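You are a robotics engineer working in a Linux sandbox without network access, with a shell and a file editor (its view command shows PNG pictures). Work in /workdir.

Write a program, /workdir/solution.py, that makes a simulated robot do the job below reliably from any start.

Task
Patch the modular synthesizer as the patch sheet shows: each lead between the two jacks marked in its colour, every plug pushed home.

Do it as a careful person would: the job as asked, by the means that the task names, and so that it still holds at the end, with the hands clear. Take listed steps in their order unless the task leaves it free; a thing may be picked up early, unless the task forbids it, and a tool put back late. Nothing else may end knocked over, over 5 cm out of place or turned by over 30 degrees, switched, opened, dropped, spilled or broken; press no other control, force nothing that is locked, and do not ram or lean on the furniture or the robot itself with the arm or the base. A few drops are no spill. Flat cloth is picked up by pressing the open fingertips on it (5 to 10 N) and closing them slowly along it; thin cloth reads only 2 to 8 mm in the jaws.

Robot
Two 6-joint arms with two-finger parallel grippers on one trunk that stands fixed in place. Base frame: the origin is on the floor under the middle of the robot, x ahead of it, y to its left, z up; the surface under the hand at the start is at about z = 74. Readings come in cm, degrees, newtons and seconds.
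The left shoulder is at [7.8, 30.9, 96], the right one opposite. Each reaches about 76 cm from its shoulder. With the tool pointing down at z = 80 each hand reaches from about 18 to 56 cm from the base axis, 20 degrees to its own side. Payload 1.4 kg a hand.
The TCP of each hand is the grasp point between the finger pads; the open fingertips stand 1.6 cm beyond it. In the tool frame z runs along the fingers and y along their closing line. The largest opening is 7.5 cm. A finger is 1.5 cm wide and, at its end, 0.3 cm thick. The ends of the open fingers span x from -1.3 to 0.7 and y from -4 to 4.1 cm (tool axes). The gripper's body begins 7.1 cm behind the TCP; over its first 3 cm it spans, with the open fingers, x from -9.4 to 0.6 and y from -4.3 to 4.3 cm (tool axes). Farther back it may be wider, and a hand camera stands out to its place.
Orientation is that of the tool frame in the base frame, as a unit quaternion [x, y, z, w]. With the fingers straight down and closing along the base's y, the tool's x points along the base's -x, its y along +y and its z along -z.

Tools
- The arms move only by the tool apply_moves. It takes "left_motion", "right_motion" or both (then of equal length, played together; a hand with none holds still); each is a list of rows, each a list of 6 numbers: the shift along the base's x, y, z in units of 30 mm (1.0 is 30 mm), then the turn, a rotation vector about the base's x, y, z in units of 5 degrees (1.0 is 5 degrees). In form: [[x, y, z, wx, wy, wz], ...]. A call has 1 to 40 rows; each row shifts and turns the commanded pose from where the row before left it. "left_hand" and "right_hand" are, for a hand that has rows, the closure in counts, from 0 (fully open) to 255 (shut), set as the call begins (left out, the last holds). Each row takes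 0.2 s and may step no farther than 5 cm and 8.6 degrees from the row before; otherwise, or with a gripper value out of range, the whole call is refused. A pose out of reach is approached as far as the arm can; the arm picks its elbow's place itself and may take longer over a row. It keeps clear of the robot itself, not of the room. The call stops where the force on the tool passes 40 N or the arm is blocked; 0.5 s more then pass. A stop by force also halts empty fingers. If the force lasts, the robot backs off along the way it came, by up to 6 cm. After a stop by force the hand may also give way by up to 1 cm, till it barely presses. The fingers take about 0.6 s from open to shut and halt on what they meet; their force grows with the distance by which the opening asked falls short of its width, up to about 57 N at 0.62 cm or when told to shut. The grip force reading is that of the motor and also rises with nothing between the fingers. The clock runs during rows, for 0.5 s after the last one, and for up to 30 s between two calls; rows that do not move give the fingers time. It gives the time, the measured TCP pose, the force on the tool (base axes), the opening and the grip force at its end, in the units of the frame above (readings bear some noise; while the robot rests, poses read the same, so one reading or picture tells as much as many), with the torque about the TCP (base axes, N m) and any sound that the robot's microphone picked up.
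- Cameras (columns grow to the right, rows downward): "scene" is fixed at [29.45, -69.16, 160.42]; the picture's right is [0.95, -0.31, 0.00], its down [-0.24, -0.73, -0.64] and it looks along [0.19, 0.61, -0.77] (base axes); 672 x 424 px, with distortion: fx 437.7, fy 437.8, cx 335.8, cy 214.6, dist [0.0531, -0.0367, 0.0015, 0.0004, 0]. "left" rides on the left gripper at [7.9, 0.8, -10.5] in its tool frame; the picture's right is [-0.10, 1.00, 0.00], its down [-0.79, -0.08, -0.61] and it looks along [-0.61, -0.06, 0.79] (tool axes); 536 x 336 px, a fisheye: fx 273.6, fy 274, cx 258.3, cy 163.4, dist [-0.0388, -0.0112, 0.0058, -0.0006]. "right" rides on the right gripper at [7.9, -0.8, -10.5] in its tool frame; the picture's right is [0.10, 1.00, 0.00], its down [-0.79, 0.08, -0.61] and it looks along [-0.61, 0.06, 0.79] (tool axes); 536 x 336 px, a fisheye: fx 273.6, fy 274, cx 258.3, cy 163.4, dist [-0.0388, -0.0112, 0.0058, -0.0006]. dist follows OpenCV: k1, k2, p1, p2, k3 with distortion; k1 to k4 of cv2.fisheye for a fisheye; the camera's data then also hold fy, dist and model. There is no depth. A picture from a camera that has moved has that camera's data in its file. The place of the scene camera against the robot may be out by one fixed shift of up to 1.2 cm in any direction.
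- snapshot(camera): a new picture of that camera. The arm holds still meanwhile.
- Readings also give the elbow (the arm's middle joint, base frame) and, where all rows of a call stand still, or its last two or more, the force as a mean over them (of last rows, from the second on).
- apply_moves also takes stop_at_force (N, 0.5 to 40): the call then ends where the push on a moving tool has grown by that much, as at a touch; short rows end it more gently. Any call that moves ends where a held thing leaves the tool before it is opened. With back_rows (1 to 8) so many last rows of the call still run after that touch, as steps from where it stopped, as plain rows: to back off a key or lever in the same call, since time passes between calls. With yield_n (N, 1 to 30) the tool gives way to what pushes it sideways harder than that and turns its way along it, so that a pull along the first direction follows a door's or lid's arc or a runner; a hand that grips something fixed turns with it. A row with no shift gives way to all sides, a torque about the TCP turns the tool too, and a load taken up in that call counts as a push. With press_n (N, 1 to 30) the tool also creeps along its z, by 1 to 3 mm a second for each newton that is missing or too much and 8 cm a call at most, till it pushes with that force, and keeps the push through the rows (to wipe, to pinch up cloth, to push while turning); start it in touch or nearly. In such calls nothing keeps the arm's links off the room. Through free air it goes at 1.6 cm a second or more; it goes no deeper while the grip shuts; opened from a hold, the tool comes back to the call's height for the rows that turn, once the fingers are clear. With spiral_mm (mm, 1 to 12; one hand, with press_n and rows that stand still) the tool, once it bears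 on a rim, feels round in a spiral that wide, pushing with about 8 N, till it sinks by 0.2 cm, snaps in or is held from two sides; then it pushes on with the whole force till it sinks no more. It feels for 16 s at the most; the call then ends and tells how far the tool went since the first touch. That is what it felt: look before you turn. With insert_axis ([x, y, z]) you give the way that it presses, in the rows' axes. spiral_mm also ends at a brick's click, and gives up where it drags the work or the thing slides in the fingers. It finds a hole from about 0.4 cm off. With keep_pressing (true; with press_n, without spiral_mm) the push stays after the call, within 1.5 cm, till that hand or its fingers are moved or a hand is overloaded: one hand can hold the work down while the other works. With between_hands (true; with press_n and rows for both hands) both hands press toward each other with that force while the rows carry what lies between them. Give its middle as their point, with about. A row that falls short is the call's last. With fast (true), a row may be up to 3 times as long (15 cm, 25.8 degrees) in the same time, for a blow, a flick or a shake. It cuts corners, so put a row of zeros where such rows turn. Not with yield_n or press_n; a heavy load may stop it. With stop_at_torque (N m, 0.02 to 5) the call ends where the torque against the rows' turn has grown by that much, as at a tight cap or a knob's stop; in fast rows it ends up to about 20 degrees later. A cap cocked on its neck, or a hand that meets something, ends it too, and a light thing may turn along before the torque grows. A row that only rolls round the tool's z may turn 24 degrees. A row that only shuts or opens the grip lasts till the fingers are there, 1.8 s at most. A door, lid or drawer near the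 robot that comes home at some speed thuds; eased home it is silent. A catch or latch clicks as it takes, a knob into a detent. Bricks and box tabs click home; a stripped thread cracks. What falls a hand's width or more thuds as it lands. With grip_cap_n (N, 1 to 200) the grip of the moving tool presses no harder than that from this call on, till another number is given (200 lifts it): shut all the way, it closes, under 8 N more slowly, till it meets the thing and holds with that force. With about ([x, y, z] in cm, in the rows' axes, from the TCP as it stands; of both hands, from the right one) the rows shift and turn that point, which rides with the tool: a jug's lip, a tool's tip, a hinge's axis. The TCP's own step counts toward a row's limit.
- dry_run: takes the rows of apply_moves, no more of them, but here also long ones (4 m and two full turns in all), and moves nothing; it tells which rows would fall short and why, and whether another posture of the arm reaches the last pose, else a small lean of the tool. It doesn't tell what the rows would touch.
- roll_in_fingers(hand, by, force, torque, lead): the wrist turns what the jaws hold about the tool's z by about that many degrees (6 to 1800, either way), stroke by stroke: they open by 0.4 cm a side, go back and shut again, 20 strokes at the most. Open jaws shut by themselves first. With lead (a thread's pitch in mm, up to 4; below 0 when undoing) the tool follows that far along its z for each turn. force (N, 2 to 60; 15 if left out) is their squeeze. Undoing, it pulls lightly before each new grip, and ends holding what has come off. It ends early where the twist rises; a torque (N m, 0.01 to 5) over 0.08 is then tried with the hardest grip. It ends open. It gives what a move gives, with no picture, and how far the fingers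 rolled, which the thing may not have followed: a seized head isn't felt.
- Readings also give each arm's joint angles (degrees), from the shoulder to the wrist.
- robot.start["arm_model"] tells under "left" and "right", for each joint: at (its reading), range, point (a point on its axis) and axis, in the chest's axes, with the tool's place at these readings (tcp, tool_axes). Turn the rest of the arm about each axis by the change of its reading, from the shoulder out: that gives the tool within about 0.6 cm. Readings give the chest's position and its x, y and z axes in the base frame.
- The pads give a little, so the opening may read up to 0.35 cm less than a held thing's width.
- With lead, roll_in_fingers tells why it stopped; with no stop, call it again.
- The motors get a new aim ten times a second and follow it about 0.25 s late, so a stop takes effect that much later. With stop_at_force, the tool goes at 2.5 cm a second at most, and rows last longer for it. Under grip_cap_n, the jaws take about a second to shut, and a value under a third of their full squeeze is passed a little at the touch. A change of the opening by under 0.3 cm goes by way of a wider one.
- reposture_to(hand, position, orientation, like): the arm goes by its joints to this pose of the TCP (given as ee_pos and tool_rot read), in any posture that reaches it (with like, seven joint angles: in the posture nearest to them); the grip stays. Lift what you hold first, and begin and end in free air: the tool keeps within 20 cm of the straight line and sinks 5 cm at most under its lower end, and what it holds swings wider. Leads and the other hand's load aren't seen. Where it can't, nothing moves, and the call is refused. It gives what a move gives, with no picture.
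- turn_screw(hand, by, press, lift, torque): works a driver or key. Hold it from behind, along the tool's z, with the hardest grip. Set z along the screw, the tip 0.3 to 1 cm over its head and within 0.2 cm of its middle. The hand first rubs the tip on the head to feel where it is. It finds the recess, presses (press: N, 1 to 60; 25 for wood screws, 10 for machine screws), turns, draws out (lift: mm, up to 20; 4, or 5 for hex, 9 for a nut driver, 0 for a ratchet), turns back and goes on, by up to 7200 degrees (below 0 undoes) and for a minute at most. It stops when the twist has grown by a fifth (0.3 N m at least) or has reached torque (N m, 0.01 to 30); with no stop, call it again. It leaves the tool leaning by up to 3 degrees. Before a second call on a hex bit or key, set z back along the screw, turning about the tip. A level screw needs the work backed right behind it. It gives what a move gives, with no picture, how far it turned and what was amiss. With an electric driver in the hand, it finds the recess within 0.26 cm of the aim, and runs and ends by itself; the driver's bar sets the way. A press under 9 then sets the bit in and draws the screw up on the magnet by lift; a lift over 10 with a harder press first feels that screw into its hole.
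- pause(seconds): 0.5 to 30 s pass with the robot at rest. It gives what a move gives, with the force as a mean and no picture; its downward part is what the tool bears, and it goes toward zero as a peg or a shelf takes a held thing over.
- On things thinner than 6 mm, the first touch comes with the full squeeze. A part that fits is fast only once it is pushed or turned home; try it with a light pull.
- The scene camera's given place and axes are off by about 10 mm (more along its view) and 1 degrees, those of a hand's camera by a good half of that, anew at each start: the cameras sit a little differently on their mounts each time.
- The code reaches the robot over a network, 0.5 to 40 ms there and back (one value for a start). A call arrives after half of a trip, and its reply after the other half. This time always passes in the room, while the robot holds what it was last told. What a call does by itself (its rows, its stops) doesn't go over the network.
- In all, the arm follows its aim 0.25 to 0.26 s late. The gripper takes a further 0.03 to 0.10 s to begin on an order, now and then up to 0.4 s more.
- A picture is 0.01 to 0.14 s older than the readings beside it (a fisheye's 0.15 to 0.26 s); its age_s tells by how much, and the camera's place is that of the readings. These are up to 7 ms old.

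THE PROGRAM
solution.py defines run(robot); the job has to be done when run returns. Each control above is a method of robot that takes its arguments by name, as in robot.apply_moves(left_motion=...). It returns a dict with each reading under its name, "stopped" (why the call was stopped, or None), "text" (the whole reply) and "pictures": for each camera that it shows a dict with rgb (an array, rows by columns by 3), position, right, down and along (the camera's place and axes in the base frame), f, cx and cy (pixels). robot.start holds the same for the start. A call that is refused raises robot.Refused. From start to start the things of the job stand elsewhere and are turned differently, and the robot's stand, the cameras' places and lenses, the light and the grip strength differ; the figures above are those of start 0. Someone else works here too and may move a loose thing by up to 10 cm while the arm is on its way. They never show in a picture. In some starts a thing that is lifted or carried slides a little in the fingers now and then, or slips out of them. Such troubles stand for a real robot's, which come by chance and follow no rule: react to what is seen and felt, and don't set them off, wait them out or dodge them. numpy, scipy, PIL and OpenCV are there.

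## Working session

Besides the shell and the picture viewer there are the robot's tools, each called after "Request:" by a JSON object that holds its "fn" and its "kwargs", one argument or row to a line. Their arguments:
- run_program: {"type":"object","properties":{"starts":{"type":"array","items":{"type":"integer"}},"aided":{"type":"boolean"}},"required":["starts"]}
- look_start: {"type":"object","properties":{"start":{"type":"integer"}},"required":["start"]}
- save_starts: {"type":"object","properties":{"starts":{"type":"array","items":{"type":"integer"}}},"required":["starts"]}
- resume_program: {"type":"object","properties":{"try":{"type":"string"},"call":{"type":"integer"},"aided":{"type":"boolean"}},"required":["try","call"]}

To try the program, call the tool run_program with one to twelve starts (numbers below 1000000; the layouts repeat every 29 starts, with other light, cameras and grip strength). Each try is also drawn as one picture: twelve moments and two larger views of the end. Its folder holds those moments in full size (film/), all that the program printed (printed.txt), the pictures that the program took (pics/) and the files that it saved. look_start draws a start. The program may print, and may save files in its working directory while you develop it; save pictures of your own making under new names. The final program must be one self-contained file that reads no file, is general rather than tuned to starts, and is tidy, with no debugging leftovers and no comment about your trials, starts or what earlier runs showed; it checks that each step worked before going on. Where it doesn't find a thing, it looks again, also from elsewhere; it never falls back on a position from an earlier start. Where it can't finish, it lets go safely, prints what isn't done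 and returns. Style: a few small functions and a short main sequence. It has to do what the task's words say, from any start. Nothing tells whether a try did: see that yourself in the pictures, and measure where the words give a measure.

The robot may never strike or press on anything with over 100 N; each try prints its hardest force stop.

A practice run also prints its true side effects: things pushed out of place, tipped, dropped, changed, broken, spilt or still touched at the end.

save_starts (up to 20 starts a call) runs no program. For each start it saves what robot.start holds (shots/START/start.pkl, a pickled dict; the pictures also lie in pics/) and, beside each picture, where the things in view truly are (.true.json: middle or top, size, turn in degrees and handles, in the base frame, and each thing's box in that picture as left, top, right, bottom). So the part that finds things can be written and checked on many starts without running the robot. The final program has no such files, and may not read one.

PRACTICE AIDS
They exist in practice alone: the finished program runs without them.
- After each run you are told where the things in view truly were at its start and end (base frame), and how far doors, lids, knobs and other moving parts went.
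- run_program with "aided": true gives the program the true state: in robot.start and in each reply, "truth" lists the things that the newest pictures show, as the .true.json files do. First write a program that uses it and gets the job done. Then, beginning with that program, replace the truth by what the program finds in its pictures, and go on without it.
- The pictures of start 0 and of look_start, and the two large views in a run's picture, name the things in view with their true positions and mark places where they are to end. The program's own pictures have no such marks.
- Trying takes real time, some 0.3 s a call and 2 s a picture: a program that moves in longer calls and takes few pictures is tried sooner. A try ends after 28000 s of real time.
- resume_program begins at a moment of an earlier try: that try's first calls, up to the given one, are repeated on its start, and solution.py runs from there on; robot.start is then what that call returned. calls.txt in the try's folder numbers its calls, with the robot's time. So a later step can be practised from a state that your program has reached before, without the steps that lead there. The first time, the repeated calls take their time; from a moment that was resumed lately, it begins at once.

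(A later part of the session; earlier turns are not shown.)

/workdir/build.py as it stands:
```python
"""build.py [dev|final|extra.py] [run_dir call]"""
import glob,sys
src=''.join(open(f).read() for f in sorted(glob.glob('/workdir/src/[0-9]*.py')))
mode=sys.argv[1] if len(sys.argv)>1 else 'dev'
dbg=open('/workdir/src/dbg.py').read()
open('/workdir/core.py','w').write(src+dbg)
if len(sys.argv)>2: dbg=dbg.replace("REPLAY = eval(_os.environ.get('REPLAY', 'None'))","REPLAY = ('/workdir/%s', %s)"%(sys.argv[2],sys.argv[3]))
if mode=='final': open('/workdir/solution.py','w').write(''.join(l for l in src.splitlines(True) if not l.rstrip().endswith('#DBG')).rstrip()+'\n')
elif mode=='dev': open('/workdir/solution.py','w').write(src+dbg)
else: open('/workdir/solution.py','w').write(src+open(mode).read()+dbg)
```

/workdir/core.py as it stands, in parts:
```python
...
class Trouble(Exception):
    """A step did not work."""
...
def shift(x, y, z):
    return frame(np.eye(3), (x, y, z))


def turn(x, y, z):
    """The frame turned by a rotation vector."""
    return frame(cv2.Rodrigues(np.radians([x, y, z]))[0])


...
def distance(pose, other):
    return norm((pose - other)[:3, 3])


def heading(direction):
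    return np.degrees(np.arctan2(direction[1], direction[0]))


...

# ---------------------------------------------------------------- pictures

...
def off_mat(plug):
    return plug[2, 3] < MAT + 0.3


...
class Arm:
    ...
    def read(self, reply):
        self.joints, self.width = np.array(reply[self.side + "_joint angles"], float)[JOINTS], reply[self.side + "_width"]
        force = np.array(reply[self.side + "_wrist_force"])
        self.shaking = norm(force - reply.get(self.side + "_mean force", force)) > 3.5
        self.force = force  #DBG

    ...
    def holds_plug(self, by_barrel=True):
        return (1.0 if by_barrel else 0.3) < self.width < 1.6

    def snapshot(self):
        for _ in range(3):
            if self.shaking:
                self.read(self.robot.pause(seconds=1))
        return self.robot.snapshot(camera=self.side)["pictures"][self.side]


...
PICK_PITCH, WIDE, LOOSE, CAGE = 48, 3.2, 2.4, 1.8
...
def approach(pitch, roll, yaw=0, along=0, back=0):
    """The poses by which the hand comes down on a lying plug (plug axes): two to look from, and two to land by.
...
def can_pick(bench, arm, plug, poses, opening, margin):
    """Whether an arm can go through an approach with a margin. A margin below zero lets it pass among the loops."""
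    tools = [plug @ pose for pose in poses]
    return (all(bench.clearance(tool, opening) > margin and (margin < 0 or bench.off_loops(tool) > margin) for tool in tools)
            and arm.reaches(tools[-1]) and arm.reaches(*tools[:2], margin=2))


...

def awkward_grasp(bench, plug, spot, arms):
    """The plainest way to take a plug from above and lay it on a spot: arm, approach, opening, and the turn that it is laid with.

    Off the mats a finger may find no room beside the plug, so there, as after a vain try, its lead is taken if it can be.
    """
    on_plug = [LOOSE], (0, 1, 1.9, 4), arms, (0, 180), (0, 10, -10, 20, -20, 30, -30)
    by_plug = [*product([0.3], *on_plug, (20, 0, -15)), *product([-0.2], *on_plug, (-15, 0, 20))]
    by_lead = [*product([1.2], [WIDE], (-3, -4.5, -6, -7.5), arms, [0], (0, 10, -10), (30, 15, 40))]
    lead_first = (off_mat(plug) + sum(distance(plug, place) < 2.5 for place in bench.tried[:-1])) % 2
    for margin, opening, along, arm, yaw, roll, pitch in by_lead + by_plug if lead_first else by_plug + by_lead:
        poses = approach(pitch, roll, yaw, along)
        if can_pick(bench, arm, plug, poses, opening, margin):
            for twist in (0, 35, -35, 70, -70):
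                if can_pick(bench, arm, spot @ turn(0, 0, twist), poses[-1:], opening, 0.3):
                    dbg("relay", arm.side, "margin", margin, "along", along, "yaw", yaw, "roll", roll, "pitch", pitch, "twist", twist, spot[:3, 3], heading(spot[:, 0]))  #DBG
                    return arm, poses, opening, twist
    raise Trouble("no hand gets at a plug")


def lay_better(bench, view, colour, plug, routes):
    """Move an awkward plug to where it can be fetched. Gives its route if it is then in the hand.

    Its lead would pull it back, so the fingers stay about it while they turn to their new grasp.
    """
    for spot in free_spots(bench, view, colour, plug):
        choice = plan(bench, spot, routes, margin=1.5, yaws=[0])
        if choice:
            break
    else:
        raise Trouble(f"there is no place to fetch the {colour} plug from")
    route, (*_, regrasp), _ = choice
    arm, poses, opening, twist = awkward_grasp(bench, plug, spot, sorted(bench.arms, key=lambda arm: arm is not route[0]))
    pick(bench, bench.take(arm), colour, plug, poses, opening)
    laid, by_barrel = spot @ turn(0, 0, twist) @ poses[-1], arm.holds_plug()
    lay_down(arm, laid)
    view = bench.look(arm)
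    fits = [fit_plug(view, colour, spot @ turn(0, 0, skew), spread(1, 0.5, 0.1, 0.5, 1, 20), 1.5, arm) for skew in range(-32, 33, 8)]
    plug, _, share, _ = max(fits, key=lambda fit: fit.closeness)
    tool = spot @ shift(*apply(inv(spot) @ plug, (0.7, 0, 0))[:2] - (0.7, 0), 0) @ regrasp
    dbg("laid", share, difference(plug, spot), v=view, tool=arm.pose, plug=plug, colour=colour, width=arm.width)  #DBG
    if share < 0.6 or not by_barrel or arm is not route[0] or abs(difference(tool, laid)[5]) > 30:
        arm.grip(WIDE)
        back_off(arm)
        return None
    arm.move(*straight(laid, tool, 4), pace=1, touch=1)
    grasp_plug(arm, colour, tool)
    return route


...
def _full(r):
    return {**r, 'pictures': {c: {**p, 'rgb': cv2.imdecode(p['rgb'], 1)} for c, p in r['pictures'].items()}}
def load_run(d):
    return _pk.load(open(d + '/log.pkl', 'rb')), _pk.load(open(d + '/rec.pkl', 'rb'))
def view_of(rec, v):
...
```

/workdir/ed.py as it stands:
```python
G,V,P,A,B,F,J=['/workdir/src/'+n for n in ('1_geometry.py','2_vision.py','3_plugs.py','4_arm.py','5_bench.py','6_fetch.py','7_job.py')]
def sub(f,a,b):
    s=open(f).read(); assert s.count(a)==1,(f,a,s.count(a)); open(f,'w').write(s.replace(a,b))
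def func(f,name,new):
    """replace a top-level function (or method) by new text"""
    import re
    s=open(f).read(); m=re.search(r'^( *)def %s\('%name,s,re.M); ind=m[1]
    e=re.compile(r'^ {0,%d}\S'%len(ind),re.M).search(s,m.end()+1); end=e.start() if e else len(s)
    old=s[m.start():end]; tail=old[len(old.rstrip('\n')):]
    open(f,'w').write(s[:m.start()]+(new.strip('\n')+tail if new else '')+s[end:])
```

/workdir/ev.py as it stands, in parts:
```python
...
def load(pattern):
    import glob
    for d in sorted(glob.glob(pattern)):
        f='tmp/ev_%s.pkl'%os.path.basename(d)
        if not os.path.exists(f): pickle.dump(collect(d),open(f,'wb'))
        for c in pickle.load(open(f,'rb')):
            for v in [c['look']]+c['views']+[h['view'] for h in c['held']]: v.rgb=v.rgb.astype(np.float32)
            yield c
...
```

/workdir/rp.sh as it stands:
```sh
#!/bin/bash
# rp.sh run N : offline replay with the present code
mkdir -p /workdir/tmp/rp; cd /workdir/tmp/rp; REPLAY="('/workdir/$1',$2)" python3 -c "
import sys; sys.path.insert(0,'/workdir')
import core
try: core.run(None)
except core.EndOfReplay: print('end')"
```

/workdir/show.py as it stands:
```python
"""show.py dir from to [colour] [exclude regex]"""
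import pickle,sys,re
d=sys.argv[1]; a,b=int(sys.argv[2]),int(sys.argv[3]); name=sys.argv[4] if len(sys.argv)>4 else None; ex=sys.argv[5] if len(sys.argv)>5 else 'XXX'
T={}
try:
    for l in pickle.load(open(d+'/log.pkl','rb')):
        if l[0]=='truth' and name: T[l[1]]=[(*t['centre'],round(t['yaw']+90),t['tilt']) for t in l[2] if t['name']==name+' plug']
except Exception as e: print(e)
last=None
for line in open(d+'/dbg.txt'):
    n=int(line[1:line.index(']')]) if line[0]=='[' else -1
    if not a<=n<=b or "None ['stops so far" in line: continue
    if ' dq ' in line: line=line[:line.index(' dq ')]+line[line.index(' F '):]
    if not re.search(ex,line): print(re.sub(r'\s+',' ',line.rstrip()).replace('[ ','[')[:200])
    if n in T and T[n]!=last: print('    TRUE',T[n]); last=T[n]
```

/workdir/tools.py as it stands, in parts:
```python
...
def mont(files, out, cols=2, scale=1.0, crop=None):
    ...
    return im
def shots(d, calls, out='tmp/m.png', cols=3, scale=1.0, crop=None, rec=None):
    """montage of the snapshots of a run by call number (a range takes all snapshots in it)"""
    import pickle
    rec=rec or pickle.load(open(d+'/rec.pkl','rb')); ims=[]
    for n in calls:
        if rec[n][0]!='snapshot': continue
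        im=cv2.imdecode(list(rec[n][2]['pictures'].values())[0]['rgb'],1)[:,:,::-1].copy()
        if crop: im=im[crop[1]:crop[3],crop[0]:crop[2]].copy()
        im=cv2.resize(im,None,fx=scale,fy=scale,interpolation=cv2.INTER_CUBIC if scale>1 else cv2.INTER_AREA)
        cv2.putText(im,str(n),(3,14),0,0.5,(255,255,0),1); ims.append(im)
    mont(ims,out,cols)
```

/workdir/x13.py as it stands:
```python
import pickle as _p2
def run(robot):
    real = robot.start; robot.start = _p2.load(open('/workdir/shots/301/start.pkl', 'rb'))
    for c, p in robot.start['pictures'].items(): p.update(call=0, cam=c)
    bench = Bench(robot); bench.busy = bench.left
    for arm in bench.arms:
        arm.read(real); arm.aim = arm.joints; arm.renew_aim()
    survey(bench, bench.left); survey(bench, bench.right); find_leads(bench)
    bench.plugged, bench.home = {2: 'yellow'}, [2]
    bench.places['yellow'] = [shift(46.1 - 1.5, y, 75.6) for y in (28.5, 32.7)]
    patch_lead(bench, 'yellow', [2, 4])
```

```bash
cd /workdir && python3 show.py runs/038_start301 14 60 2>&1 | grep -v "errors\|marks\|spot\|final\|seen" | cut -c1-170; cat > dm.py <<'E'
"""dm.py run from to [cols] [scale] : montage of a dev run's snapshots"""
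import core,pickle,sys,cv2
from tools import mont
rec=pickle.load(open(sys.argv[1]+'/rec.pkl','rb')); a,b=map(int,sys.argv[2:4]); ims=[]
for n,(k,kw,r) in enumerate(rec):
    if k=='snapshot' and a<=n<=b:
        im=core._full(r)['pictures'][kw['camera']]['rgb'][:,:,::-1].copy(); cv2.putText(im,str(n),(3,14),0,0.5,(0,255,255),1); ims.append(im)
mont(ims,'tmp/m.png',int(sys.argv[4]) if len(sys.argv)>4 else 4,float(sys.argv[5]) if len(sys.argv)>5 else 0.75)
E
python3 dm.py runs/038_start301 14 19 3 1
```

```text
[14] lookout yellow left 1
[14] plan [-1.06 19.37 74.7 ] 21.70 []
[14] plan [-3.06 24.03 75.6 ] 21.70 [(208, 'left', 4, 0, (0, 0))]
[14] relay left margin 1.20 along -6 yaw 0 roll 0 pitch 40 twist 35 [36.63 27.85 75.6 ] 21.70
[15] move left 13 [28.63 19.48 84.52] err [-0.37 0.09 -0.18] [-0.04 0.46 0.37] F [-1.6 -2.1 4. ] w 3.23
[16] plug 0.88 [39.14 23.39 74.83] [-0.02 1.14 0. ] 20.13
[16] flanks 0.12 0.91
[17] move left 5 [33.28 21.56 80.05] err [-0.45 0.15 -0.29] [0.27 0.81 -0.24] F [-0.2 -1.7 3.8] w 3.23
[18] plug 0.82 [39.2 23.49 74.76] [0.01 1.18 -0. ] 20.76
[18] flanks 0.16 0.85
[19] move left 8 [33.12 21.65 75.83] err [-0.57 0.25 0.19] [0.86 0.42 0.36] F [-5. 1.4 15.3] w 3.19
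[20] !! apply_moves stopped in row 2 (left hand): the force on the tool passed its limit at 40 N (the readings are from after the stop); the commanded pose is now the mea
[20] TROUBLE the left arm stopped short
[22] !! apply_moves None ["left hand out of reach, approached as far as the arm can: row 4 (row 4: the arm would meet the robot's body; short by 1.5 cm and 0.0 degrees)"]
[24] !! apply_moves None ["left hand out of reach, approached as far as the arm can: row 1 (row 1: the arm would meet the robot's body; short by 0.4 cm and 1.0 degrees)"]
[26] !! apply_moves None ["left hand out of reach, approached as far as the arm can: row 1 (row 1: the arm would meet the robot's body; short by 0.5 cm and 1.0 degrees)"]
[27] move left 10 [35.49 10.69 99.04] err [-0.35 -0.01 0.04] [0.54 -0.11 0.17] F [-5.8 4.4 -3.4] w 7.48
[29] move left 12 [24.82 52.34 100.13] err [-0.18 0.34 0.13] [0.59 -0.27 0.47] F [3.4 4.9 2.9] w 7.48
[30] move right 21 [36.66 -3.9 98.79] err [-0.31 -0.65 -0.21] [-0.7 0.78 0.04] F [-7. -6.6 -5. ] w 7.49
[32] move right 16 [25.5 -52.97 99.77] err [0.5 -0.97 -0.23] [-0.23 0.64 -0.42] F [5.4 -4.8 3.7] w 7.49
[33] move left 7 [35.68 35.77 99.26] err [-0.14 -0.01 0.26] [-0.33 -0.19 0. ] F [6.6 0.6 3.4] w 7.48
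[34] lookout yellow left 1
[34] plan [-0.96 19.52 74.7 ] 23.50 []
[34] plan [-3.06 24.03 75.6 ] 23.50 [(258, 'left', 4, 0, (0, 0))]
[34] relay left margin 0.30 along 4 yaw 0 roll -20 pitch -15 twist 0 [36.63 27.85 75.6 ] 23.50
[35] move left 13 [43.03 29.06 84.09] err [-0.32 -0.05 -0.01] [0.52 0.25 0.22] F [0.3 0.3 2.8] w 2.41
[36] plug 0.97 [38.9 23.51 75.51] [-0. 0.23 0. ] 23.46
[36] flanks 0.00 0.75
[37] move left 4 [41.61 27.51 80.94] err [-0.28 0.21 0.26] [0.69 0.21 0.15] F [0.4 1. 2.9] w 2.41
[38] plug 0.97 [38.85 23.42 75.3 ] [-0. 1.22 0. ] 23.08
[38] flanks 0.00 0.78
[39] move left 8 [43.37 26.64 77.09] err [-0.18 0.31 0.61] [0.26 -0.15 0.33] F [-7.3 -0.1 4.9] w 2.41
[40] move left 4 [43.52 26.35 76.96] err [-0.2 0.38 0.78] [0.38 -0.13 0.65] F [-7.6 0.6 5.1] w 1.83
[41] move left 4 [43.66 26.32 76.96] err [-0.05 0.35 1.38] [0.02 -0.26 0.25] F [-7.8 0.7 8.2] w 1.83
[42] move left 5 [43.63 26.21 76.91] err [-0.09 0.24 1.83] [-0.24 -0.03 0.66] F [-5.4 2.5 9.1] w 1.83
[43] TROUBLE the fingers missed the yellow plug
[45] move left 12 [40.57 25.54 95.04] err [-0.27 0.05 0.04] [0.68 -0.3 -0.06] F [-1. -0.6 -2.5] w 2.43
[47] move left 8 [35.96 10.39 99. ] err [0.11 -0.31 0. ] [-0.4 0.03 -0.12] F [6.6 -3.9 3.2] w 7.48
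[49] move left 13 [25.14 51.95 99.95] err [0.14 -0.05 -0.05] [-0.23 -0.09 0.11] F [4.1 3.2 2.4] w 7.48
[50] move right 21 [36.99 -3.99 98.9 ] err [0.01 -0.74 -0.1 ] [-0.46 0.64 -0.08] F [-6.5 -6.9 -4. ] w 7.49
[52] move right 16 [25.02 -52.52 100.12] err [0.02 -0.52 0.12] [-0.15 0.32 -0.33] F [4.2 -5.5 2.8] w 7.49
[53] move left 7 [35.93 35.77 98.92] err [0.11 -0.01 -0.08] [0.22 -0.17 -0.13] F [7.9 2. 3.4] w 7.48
[54] lookout yellow left 1
[54] plan [-0.93 19.47 74.7 ] 23.68 []
[54] plan [-3.06 24.03 75.6 ] 23.68 [(258, 'left', 4, 0, (0, 0))]
[54] relay left margin 1.20 along -6 yaw 0 roll 0 pitch 40 twist 35 [36.63 27.85 75.6 ] 23.68
[55] move left 13 [29.09 19. 84.55] err [-0.18 -0.16 -0.15] [0.19 0.58 0.09] F [0.5 -0.3 3.2] w 3.24
[56] plug 0.86 [39.28 23.38 74.78] [-0. 0.32 0. ] 21.01
[56] flanks 0.21 0.83
[57] move left 5 [33.87 21.22 80.2 ] err [-0.04 -0.1 -0.08] [0.14 0.45 0.2 ] F [-0.2 -1.5 2.8] w 3.24
[58] plug 0.85 [39.3 23.57 74.66] [-0.01 -1.05 -0. ] 21.77
[58] flanks 0.22 0.89
[59] move left 8 [33.49 21.68 75.75] err [-0.33 0.3 0.21] [0.73 -0.03 0.27] F [-6.2 0.3 15.3] w 3.19
[60] move left 3 [33.78 21.44 75.77] err [-0.04 0.06 0.53] [0.52 -0.38 -0.52] F [-12.7 1.4 17.5] w 1.77
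```

View /workdir/tmp/m.png

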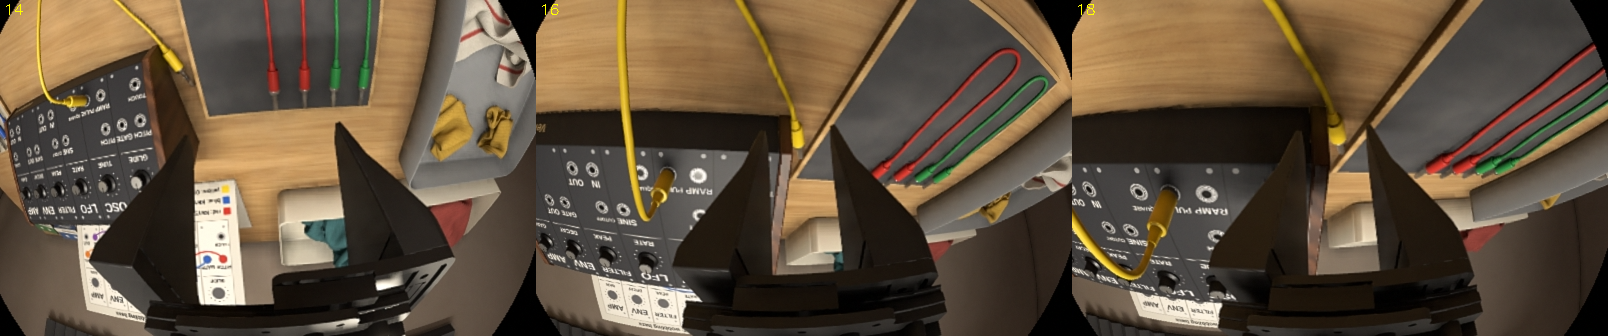

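```bash
cd /workdir && python3 show.py runs/038_start301 60 72 2>&1 | grep -v "errors\|marks\|spot\|final\|seen" | cut -c1-170; python3 - <<'E'
import pickle
rec=pickle.load(open('runs/038_start301/rec.pkl','rb'))
for n in (17,19,20,59,60,61,62): r=rec[n][2]; print(n,r['left_joint angles'],r['left_wrist_force'],r['left_moment'],r['left_elbow'],r['left_width'])
E
python3 dm.py runs/038_start301 58 75 3 1
```

```text
[60] move left 3 [33.78 21.44 75.77] err [-0.04 0.06 0.53] [0.52 -0.38 -0.52] F [-12.7 1.4 17.5] w 1.77
[62] move left 23 [33.31 22.8 76.34] err [-0.25 -0.01 -0.13] [-0.16 0.39 0.1 ] F [0.6 1.7 2.6] w 0.29
[64] laid 0.00 [2.1 -1.86 -0.14 0.34 1.26 -106.63]
[66] move left 13 [30.01 22.86 95.19] err [0.1 0.02 0.19] [-0.4 -0.65 0.12] F [-0.2 1.2 -3.5] w 3.20
[68] move left 15 [36.01 35.82 98.72] err [0.2 0.03 -0.28] [-0.08 0.07 0. ] F [-4.1 -2.7 -2.7] w 7.45
[69] lookout yellow left 0
[70] move left 5 [27.71 27.35 99.12] err [0.22 0.27 0.12] [-0. -0.17 0.06] F [4.7 1.4 2.7] w 7.45
[71] lookout yellow left 0
[72] move left 10 [23.25 2.58 98.9 ] err [-0.2 -0.09 -0.1 ] [0.21 0.26 -0.26] F [-3.8 6.3 -3.4] w 7.45
17 [25.1, 7.1, 0.0, 146.1, 1.9, 113.2, 39.7] [-0.2, -1.7, 3.8] [-0.04, 0.1, 0.04] [11.03, 27.86, 122.55] 3.23
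19 [29.0, 17.9, 0.0, 153.4, -19.9, 120.5, 42.0] [-5.0, 1.4, 15.3] [-0.2, 0.14, -0.14] [15.02, 24.95, 121.31] 3.19
20 [29.0, 18.0, 0.0, 153.4, -20.6, 120.6, 41.9] [-1.2, -1.1, 3.8] [-0.16, -0.07, 0.0] [14.55, 25.16, 121.28] 2.18
59 [28.8, 18.6, 0.0, 152.8, -20.3, 120.9, 42.6] [-6.2, 0.3, 15.3] [-0.17, 0.14, -0.15] [14.99, 24.9, 120.74] 3.19
60 [28.8, 18.9, 0.0, 152.6, -21.2, 120.5, 41.8] [-12.7, 1.4, 17.5] [-0.1, 0.01, 0.03] [15.44, 25.06, 120.86] 1.77
61 [28.8, 19.2, 0.0, 152.4, -21.5, 120.2, 41.6] [-12.8, 0.8, 17.5] [-0.02, 0.02, 0.09] [15.38, 24.84, 120.8] 0.33
62 [29.9, 23.9, 0.0, 135.6, 18.3, 130.4, 87.8] [0.6, 1.7, 2.6] [0.04, 0.15, -0.06] [16.82, 23.83, 120.0] 0.29
```

View /workdir/tmp/m.png

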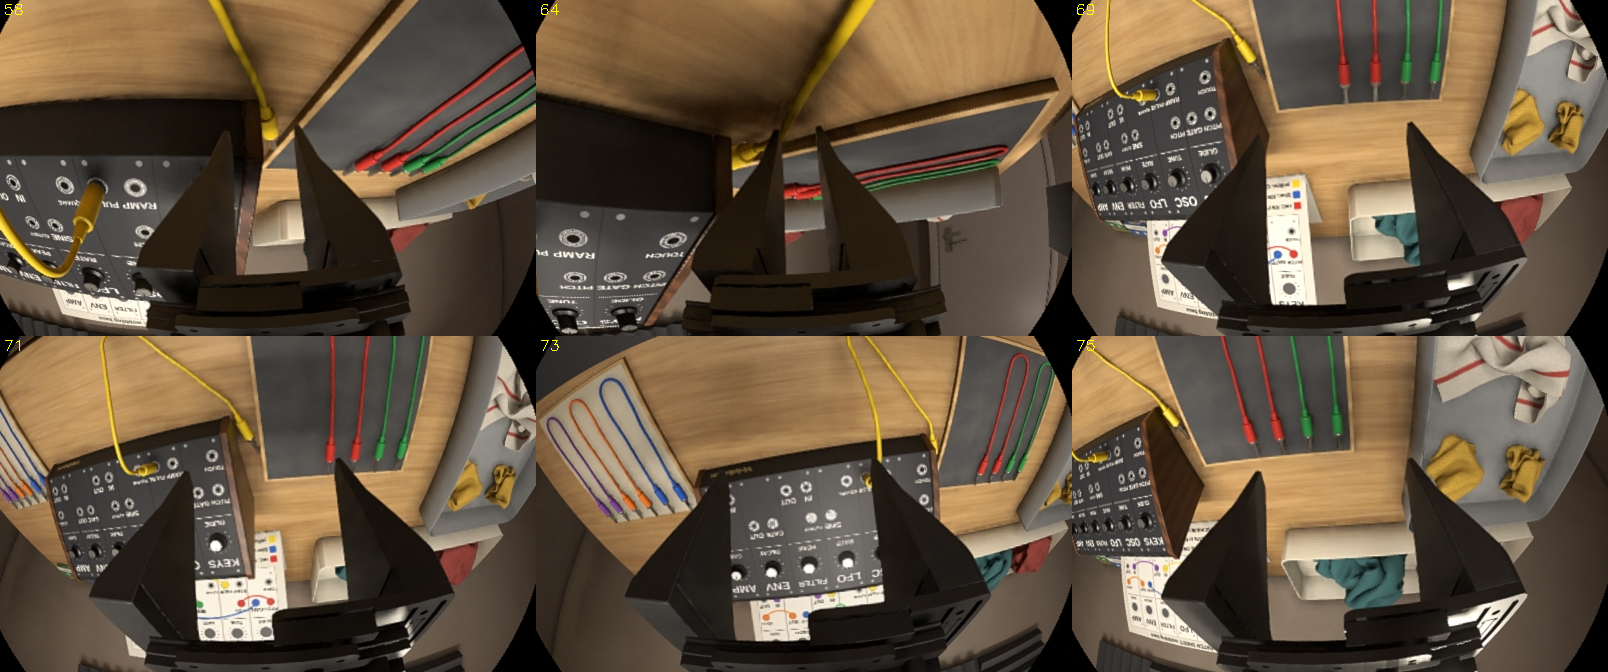

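```bash
cd /workdir && python3 - <<'E'
from ed import *
func(F,'awkward_grasp','''
def awkward_grasp(bench, plug, spot, arms):
    """The plainest way to take a plug from above and lay it on a spot: arm, approach, opening, and the tool that lays it.

    Off the mats a finger may find no room beside the plug, so there, as after a vain try, its lead is taken if it can be.
    """
    on_plug = [LOOSE], (0, 1, 1.9, 4), arms, (0, 180), (0, 10, -10, 20, -20, 30, -30)
    by_plug = [*product([0.3], *on_plug, (20, 0, -15)), *product([-0.2], *on_plug, (-15, 0, 20))]
    by_lead = [*product([0.7], [WIDE], (-3, -4.5, -6, -7.5), arms, [0], (0, 10, -10), (15, 25, 35))]
    lead_first = (off_mat(plug) + sum(distance(plug, place) < 2.5 for place in bench.tried[:-1])) % 2
    for margin, opening, along, arm, yaw, roll, pitch in by_lead + by_plug if lead_first else by_plug + by_lead:
        poses = [shift(0, 0, 0.45 * (along < 0)) @ pose for pose in approach(pitch, roll, yaw, along)]
        if can_pick(bench, arm, plug, poses, opening, margin):
            for twist in (0, 35, -35, 70, -70):
                place = spot @ turn(0, 0, twist) @ shift(max(-along, 0), 0, 0)
                if can_pick(bench, arm, place, poses[-1:], opening, 0.3):
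                    dbg("relay", arm.side, "margin", margin, "along", along, "yaw", yaw, "roll", roll, "pitch", pitch, "twist", twist, spot[:3, 3], heading(spot[:, 0]))  #DBG
                    return arm, poses, opening, place @ poses[-1]
    raise Trouble("no hand gets at a plug")
''')
sub(F,"    arm, poses, opening, twist = awkward_grasp(","    arm, poses, opening, laid = awkward_grasp(")
sub(F,"    laid, by_barrel = spot @ turn(0, 0, twist) @ poses[-1], arm.holds_plug()\n","    by_barrel = arm.holds_plug()\n")
sub(A,"(1.0 if by_barrel else 0.3)","(1.0 if by_barrel else 0.2)")
E
grep -h "fingers missed" -B2 runs/0[23]*/dbg.txt | grep -o "w [0-9.-]*$" | sort | uniq -c | head -3; python3 - <<'E'
import pickle,glob,re
for f in glob.glob('/workdir/runs/03*/dbg.txt'):
    ns=[int(m[1]) for m in re.finditer(r'\[(\d+)\] TROUBLE the fingers missed',open(f).read())]
    if ns:
        rec=pickle.load(open(f[:-7]+'rec.pkl','rb')); print(f,[(rec[n][2]['left_width'],rec[n][2]['right_width']) for n in ns][:6])
E
python3 build.py x13.py
```

```text
      1 w 1.75
      1 w 1.77
      3 w 1.83
/workdir/runs/038_start301/dbg.txt [(0.0, 7.49)]
/workdir/runs/030_start94/dbg.txt [(2.67, 7.5)]
/workdir/runs/032_start94/dbg.txt [(2.71, 7.48)]
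/workdir/runs/032_start210/dbg.txt [(0.0, 7.51), (0.0, 7.46), (0.0, 7.46)]
```

Request:
{"fn": "resume_program", "kwargs": {
  "try": "034_start301",
  "call": 40,
  "aided": true
}}

```text
start 301: the program ran to its end; ended at 201 s after 62 calls; force stops 0; side effects: none; picture: runs/039_start301/film.png
truly, at the start (base frame, cm): red patch lead middle [31.5, 39.0, 75.2]; red plug middle [46.1, 41.1, 75.6], turned -90.0 degrees; red plug middle [46.1, 36.9, 75.6], turned -90.0 degrees; blue patch lead middle [30.5, -22.3, 75.2]; blue plug middle [44.9, -19.1, 75.6], turned -85.0 degrees; blue plug middle [45.2, -23.3, 75.6], turned -85.0 degrees; yellow patch lead middle [31.5, 30.6, 75.2]; yellow plug middle [46.1, 32.7, 75.6], turned -90.0 degrees; yellow plug middle [46.1, 28.5, 75.6], turned -90.0 degrees; green patch lead middle [31.5, 47.4, 75.2]; green plug middle [46.1, 49.5, 75.6], turned -90.0 degrees; green plug middle [46.1, 45.3, 75.6], turned -90.0 degrees; purple patch lead middle [31.8, -39.1, 75.2]; purple plug middle [46.2, -35.8, 75.6], turned -85.0 degrees; purple plug middle [46.5, -40.0, 75.6], turned -85.0 degrees; orange patch lead middle [31.2, -30.7, 75.2]
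truly, at the end (base frame, cm): red patch lead middle [31.5, 39.0, 75.2]; red plug middle [46.1, 41.1, 75.6], turned -90.0 degrees; red plug middle [46.1, 36.9, 75.6], turned -90.0 degrees; blue patch lead middle [30.5, -22.3, 75.2]; blue plug middle [44.9, -19.1, 75.6], turned -85.0 degrees; blue plug middle [45.2, -23.3, 75.6], turned -85.0 degrees; yellow patch lead middle [29.3, 6.1, 86.2]; yellow plug middle [41.1, 2.8, 80.7], turned -64.0 degrees; yellow plug middle [40.5, 11.4, 80.7], turned -82.0 degrees; green patch lead middle [31.5, 47.4, 75.2]; green plug middle [46.1, 49.5, 75.6], turned -90.0 degrees; green plug middle [46.1, 45.3, 75.6], turned -90.0 degrees; purple patch lead middle [31.8, -39.1, 75.2]; purple plug middle [46.2, -35.8, 75.6], turned -85.0 degrees; purple plug middle [46.5, -40.0, 75.6], turned -85.0 degrees; orange patch lead middle [31.2, -30.7, 75.2]
real time 112 s, cpu 17 s
```

```bash
cd /workdir
python3 build.py dev && rm -rf src_040 && cp -r src src_040 && ./rp.sh runs/033_start259 30 2>&1 | tail -3
```

```text
real time 14 s, cpu 15 s
end
```

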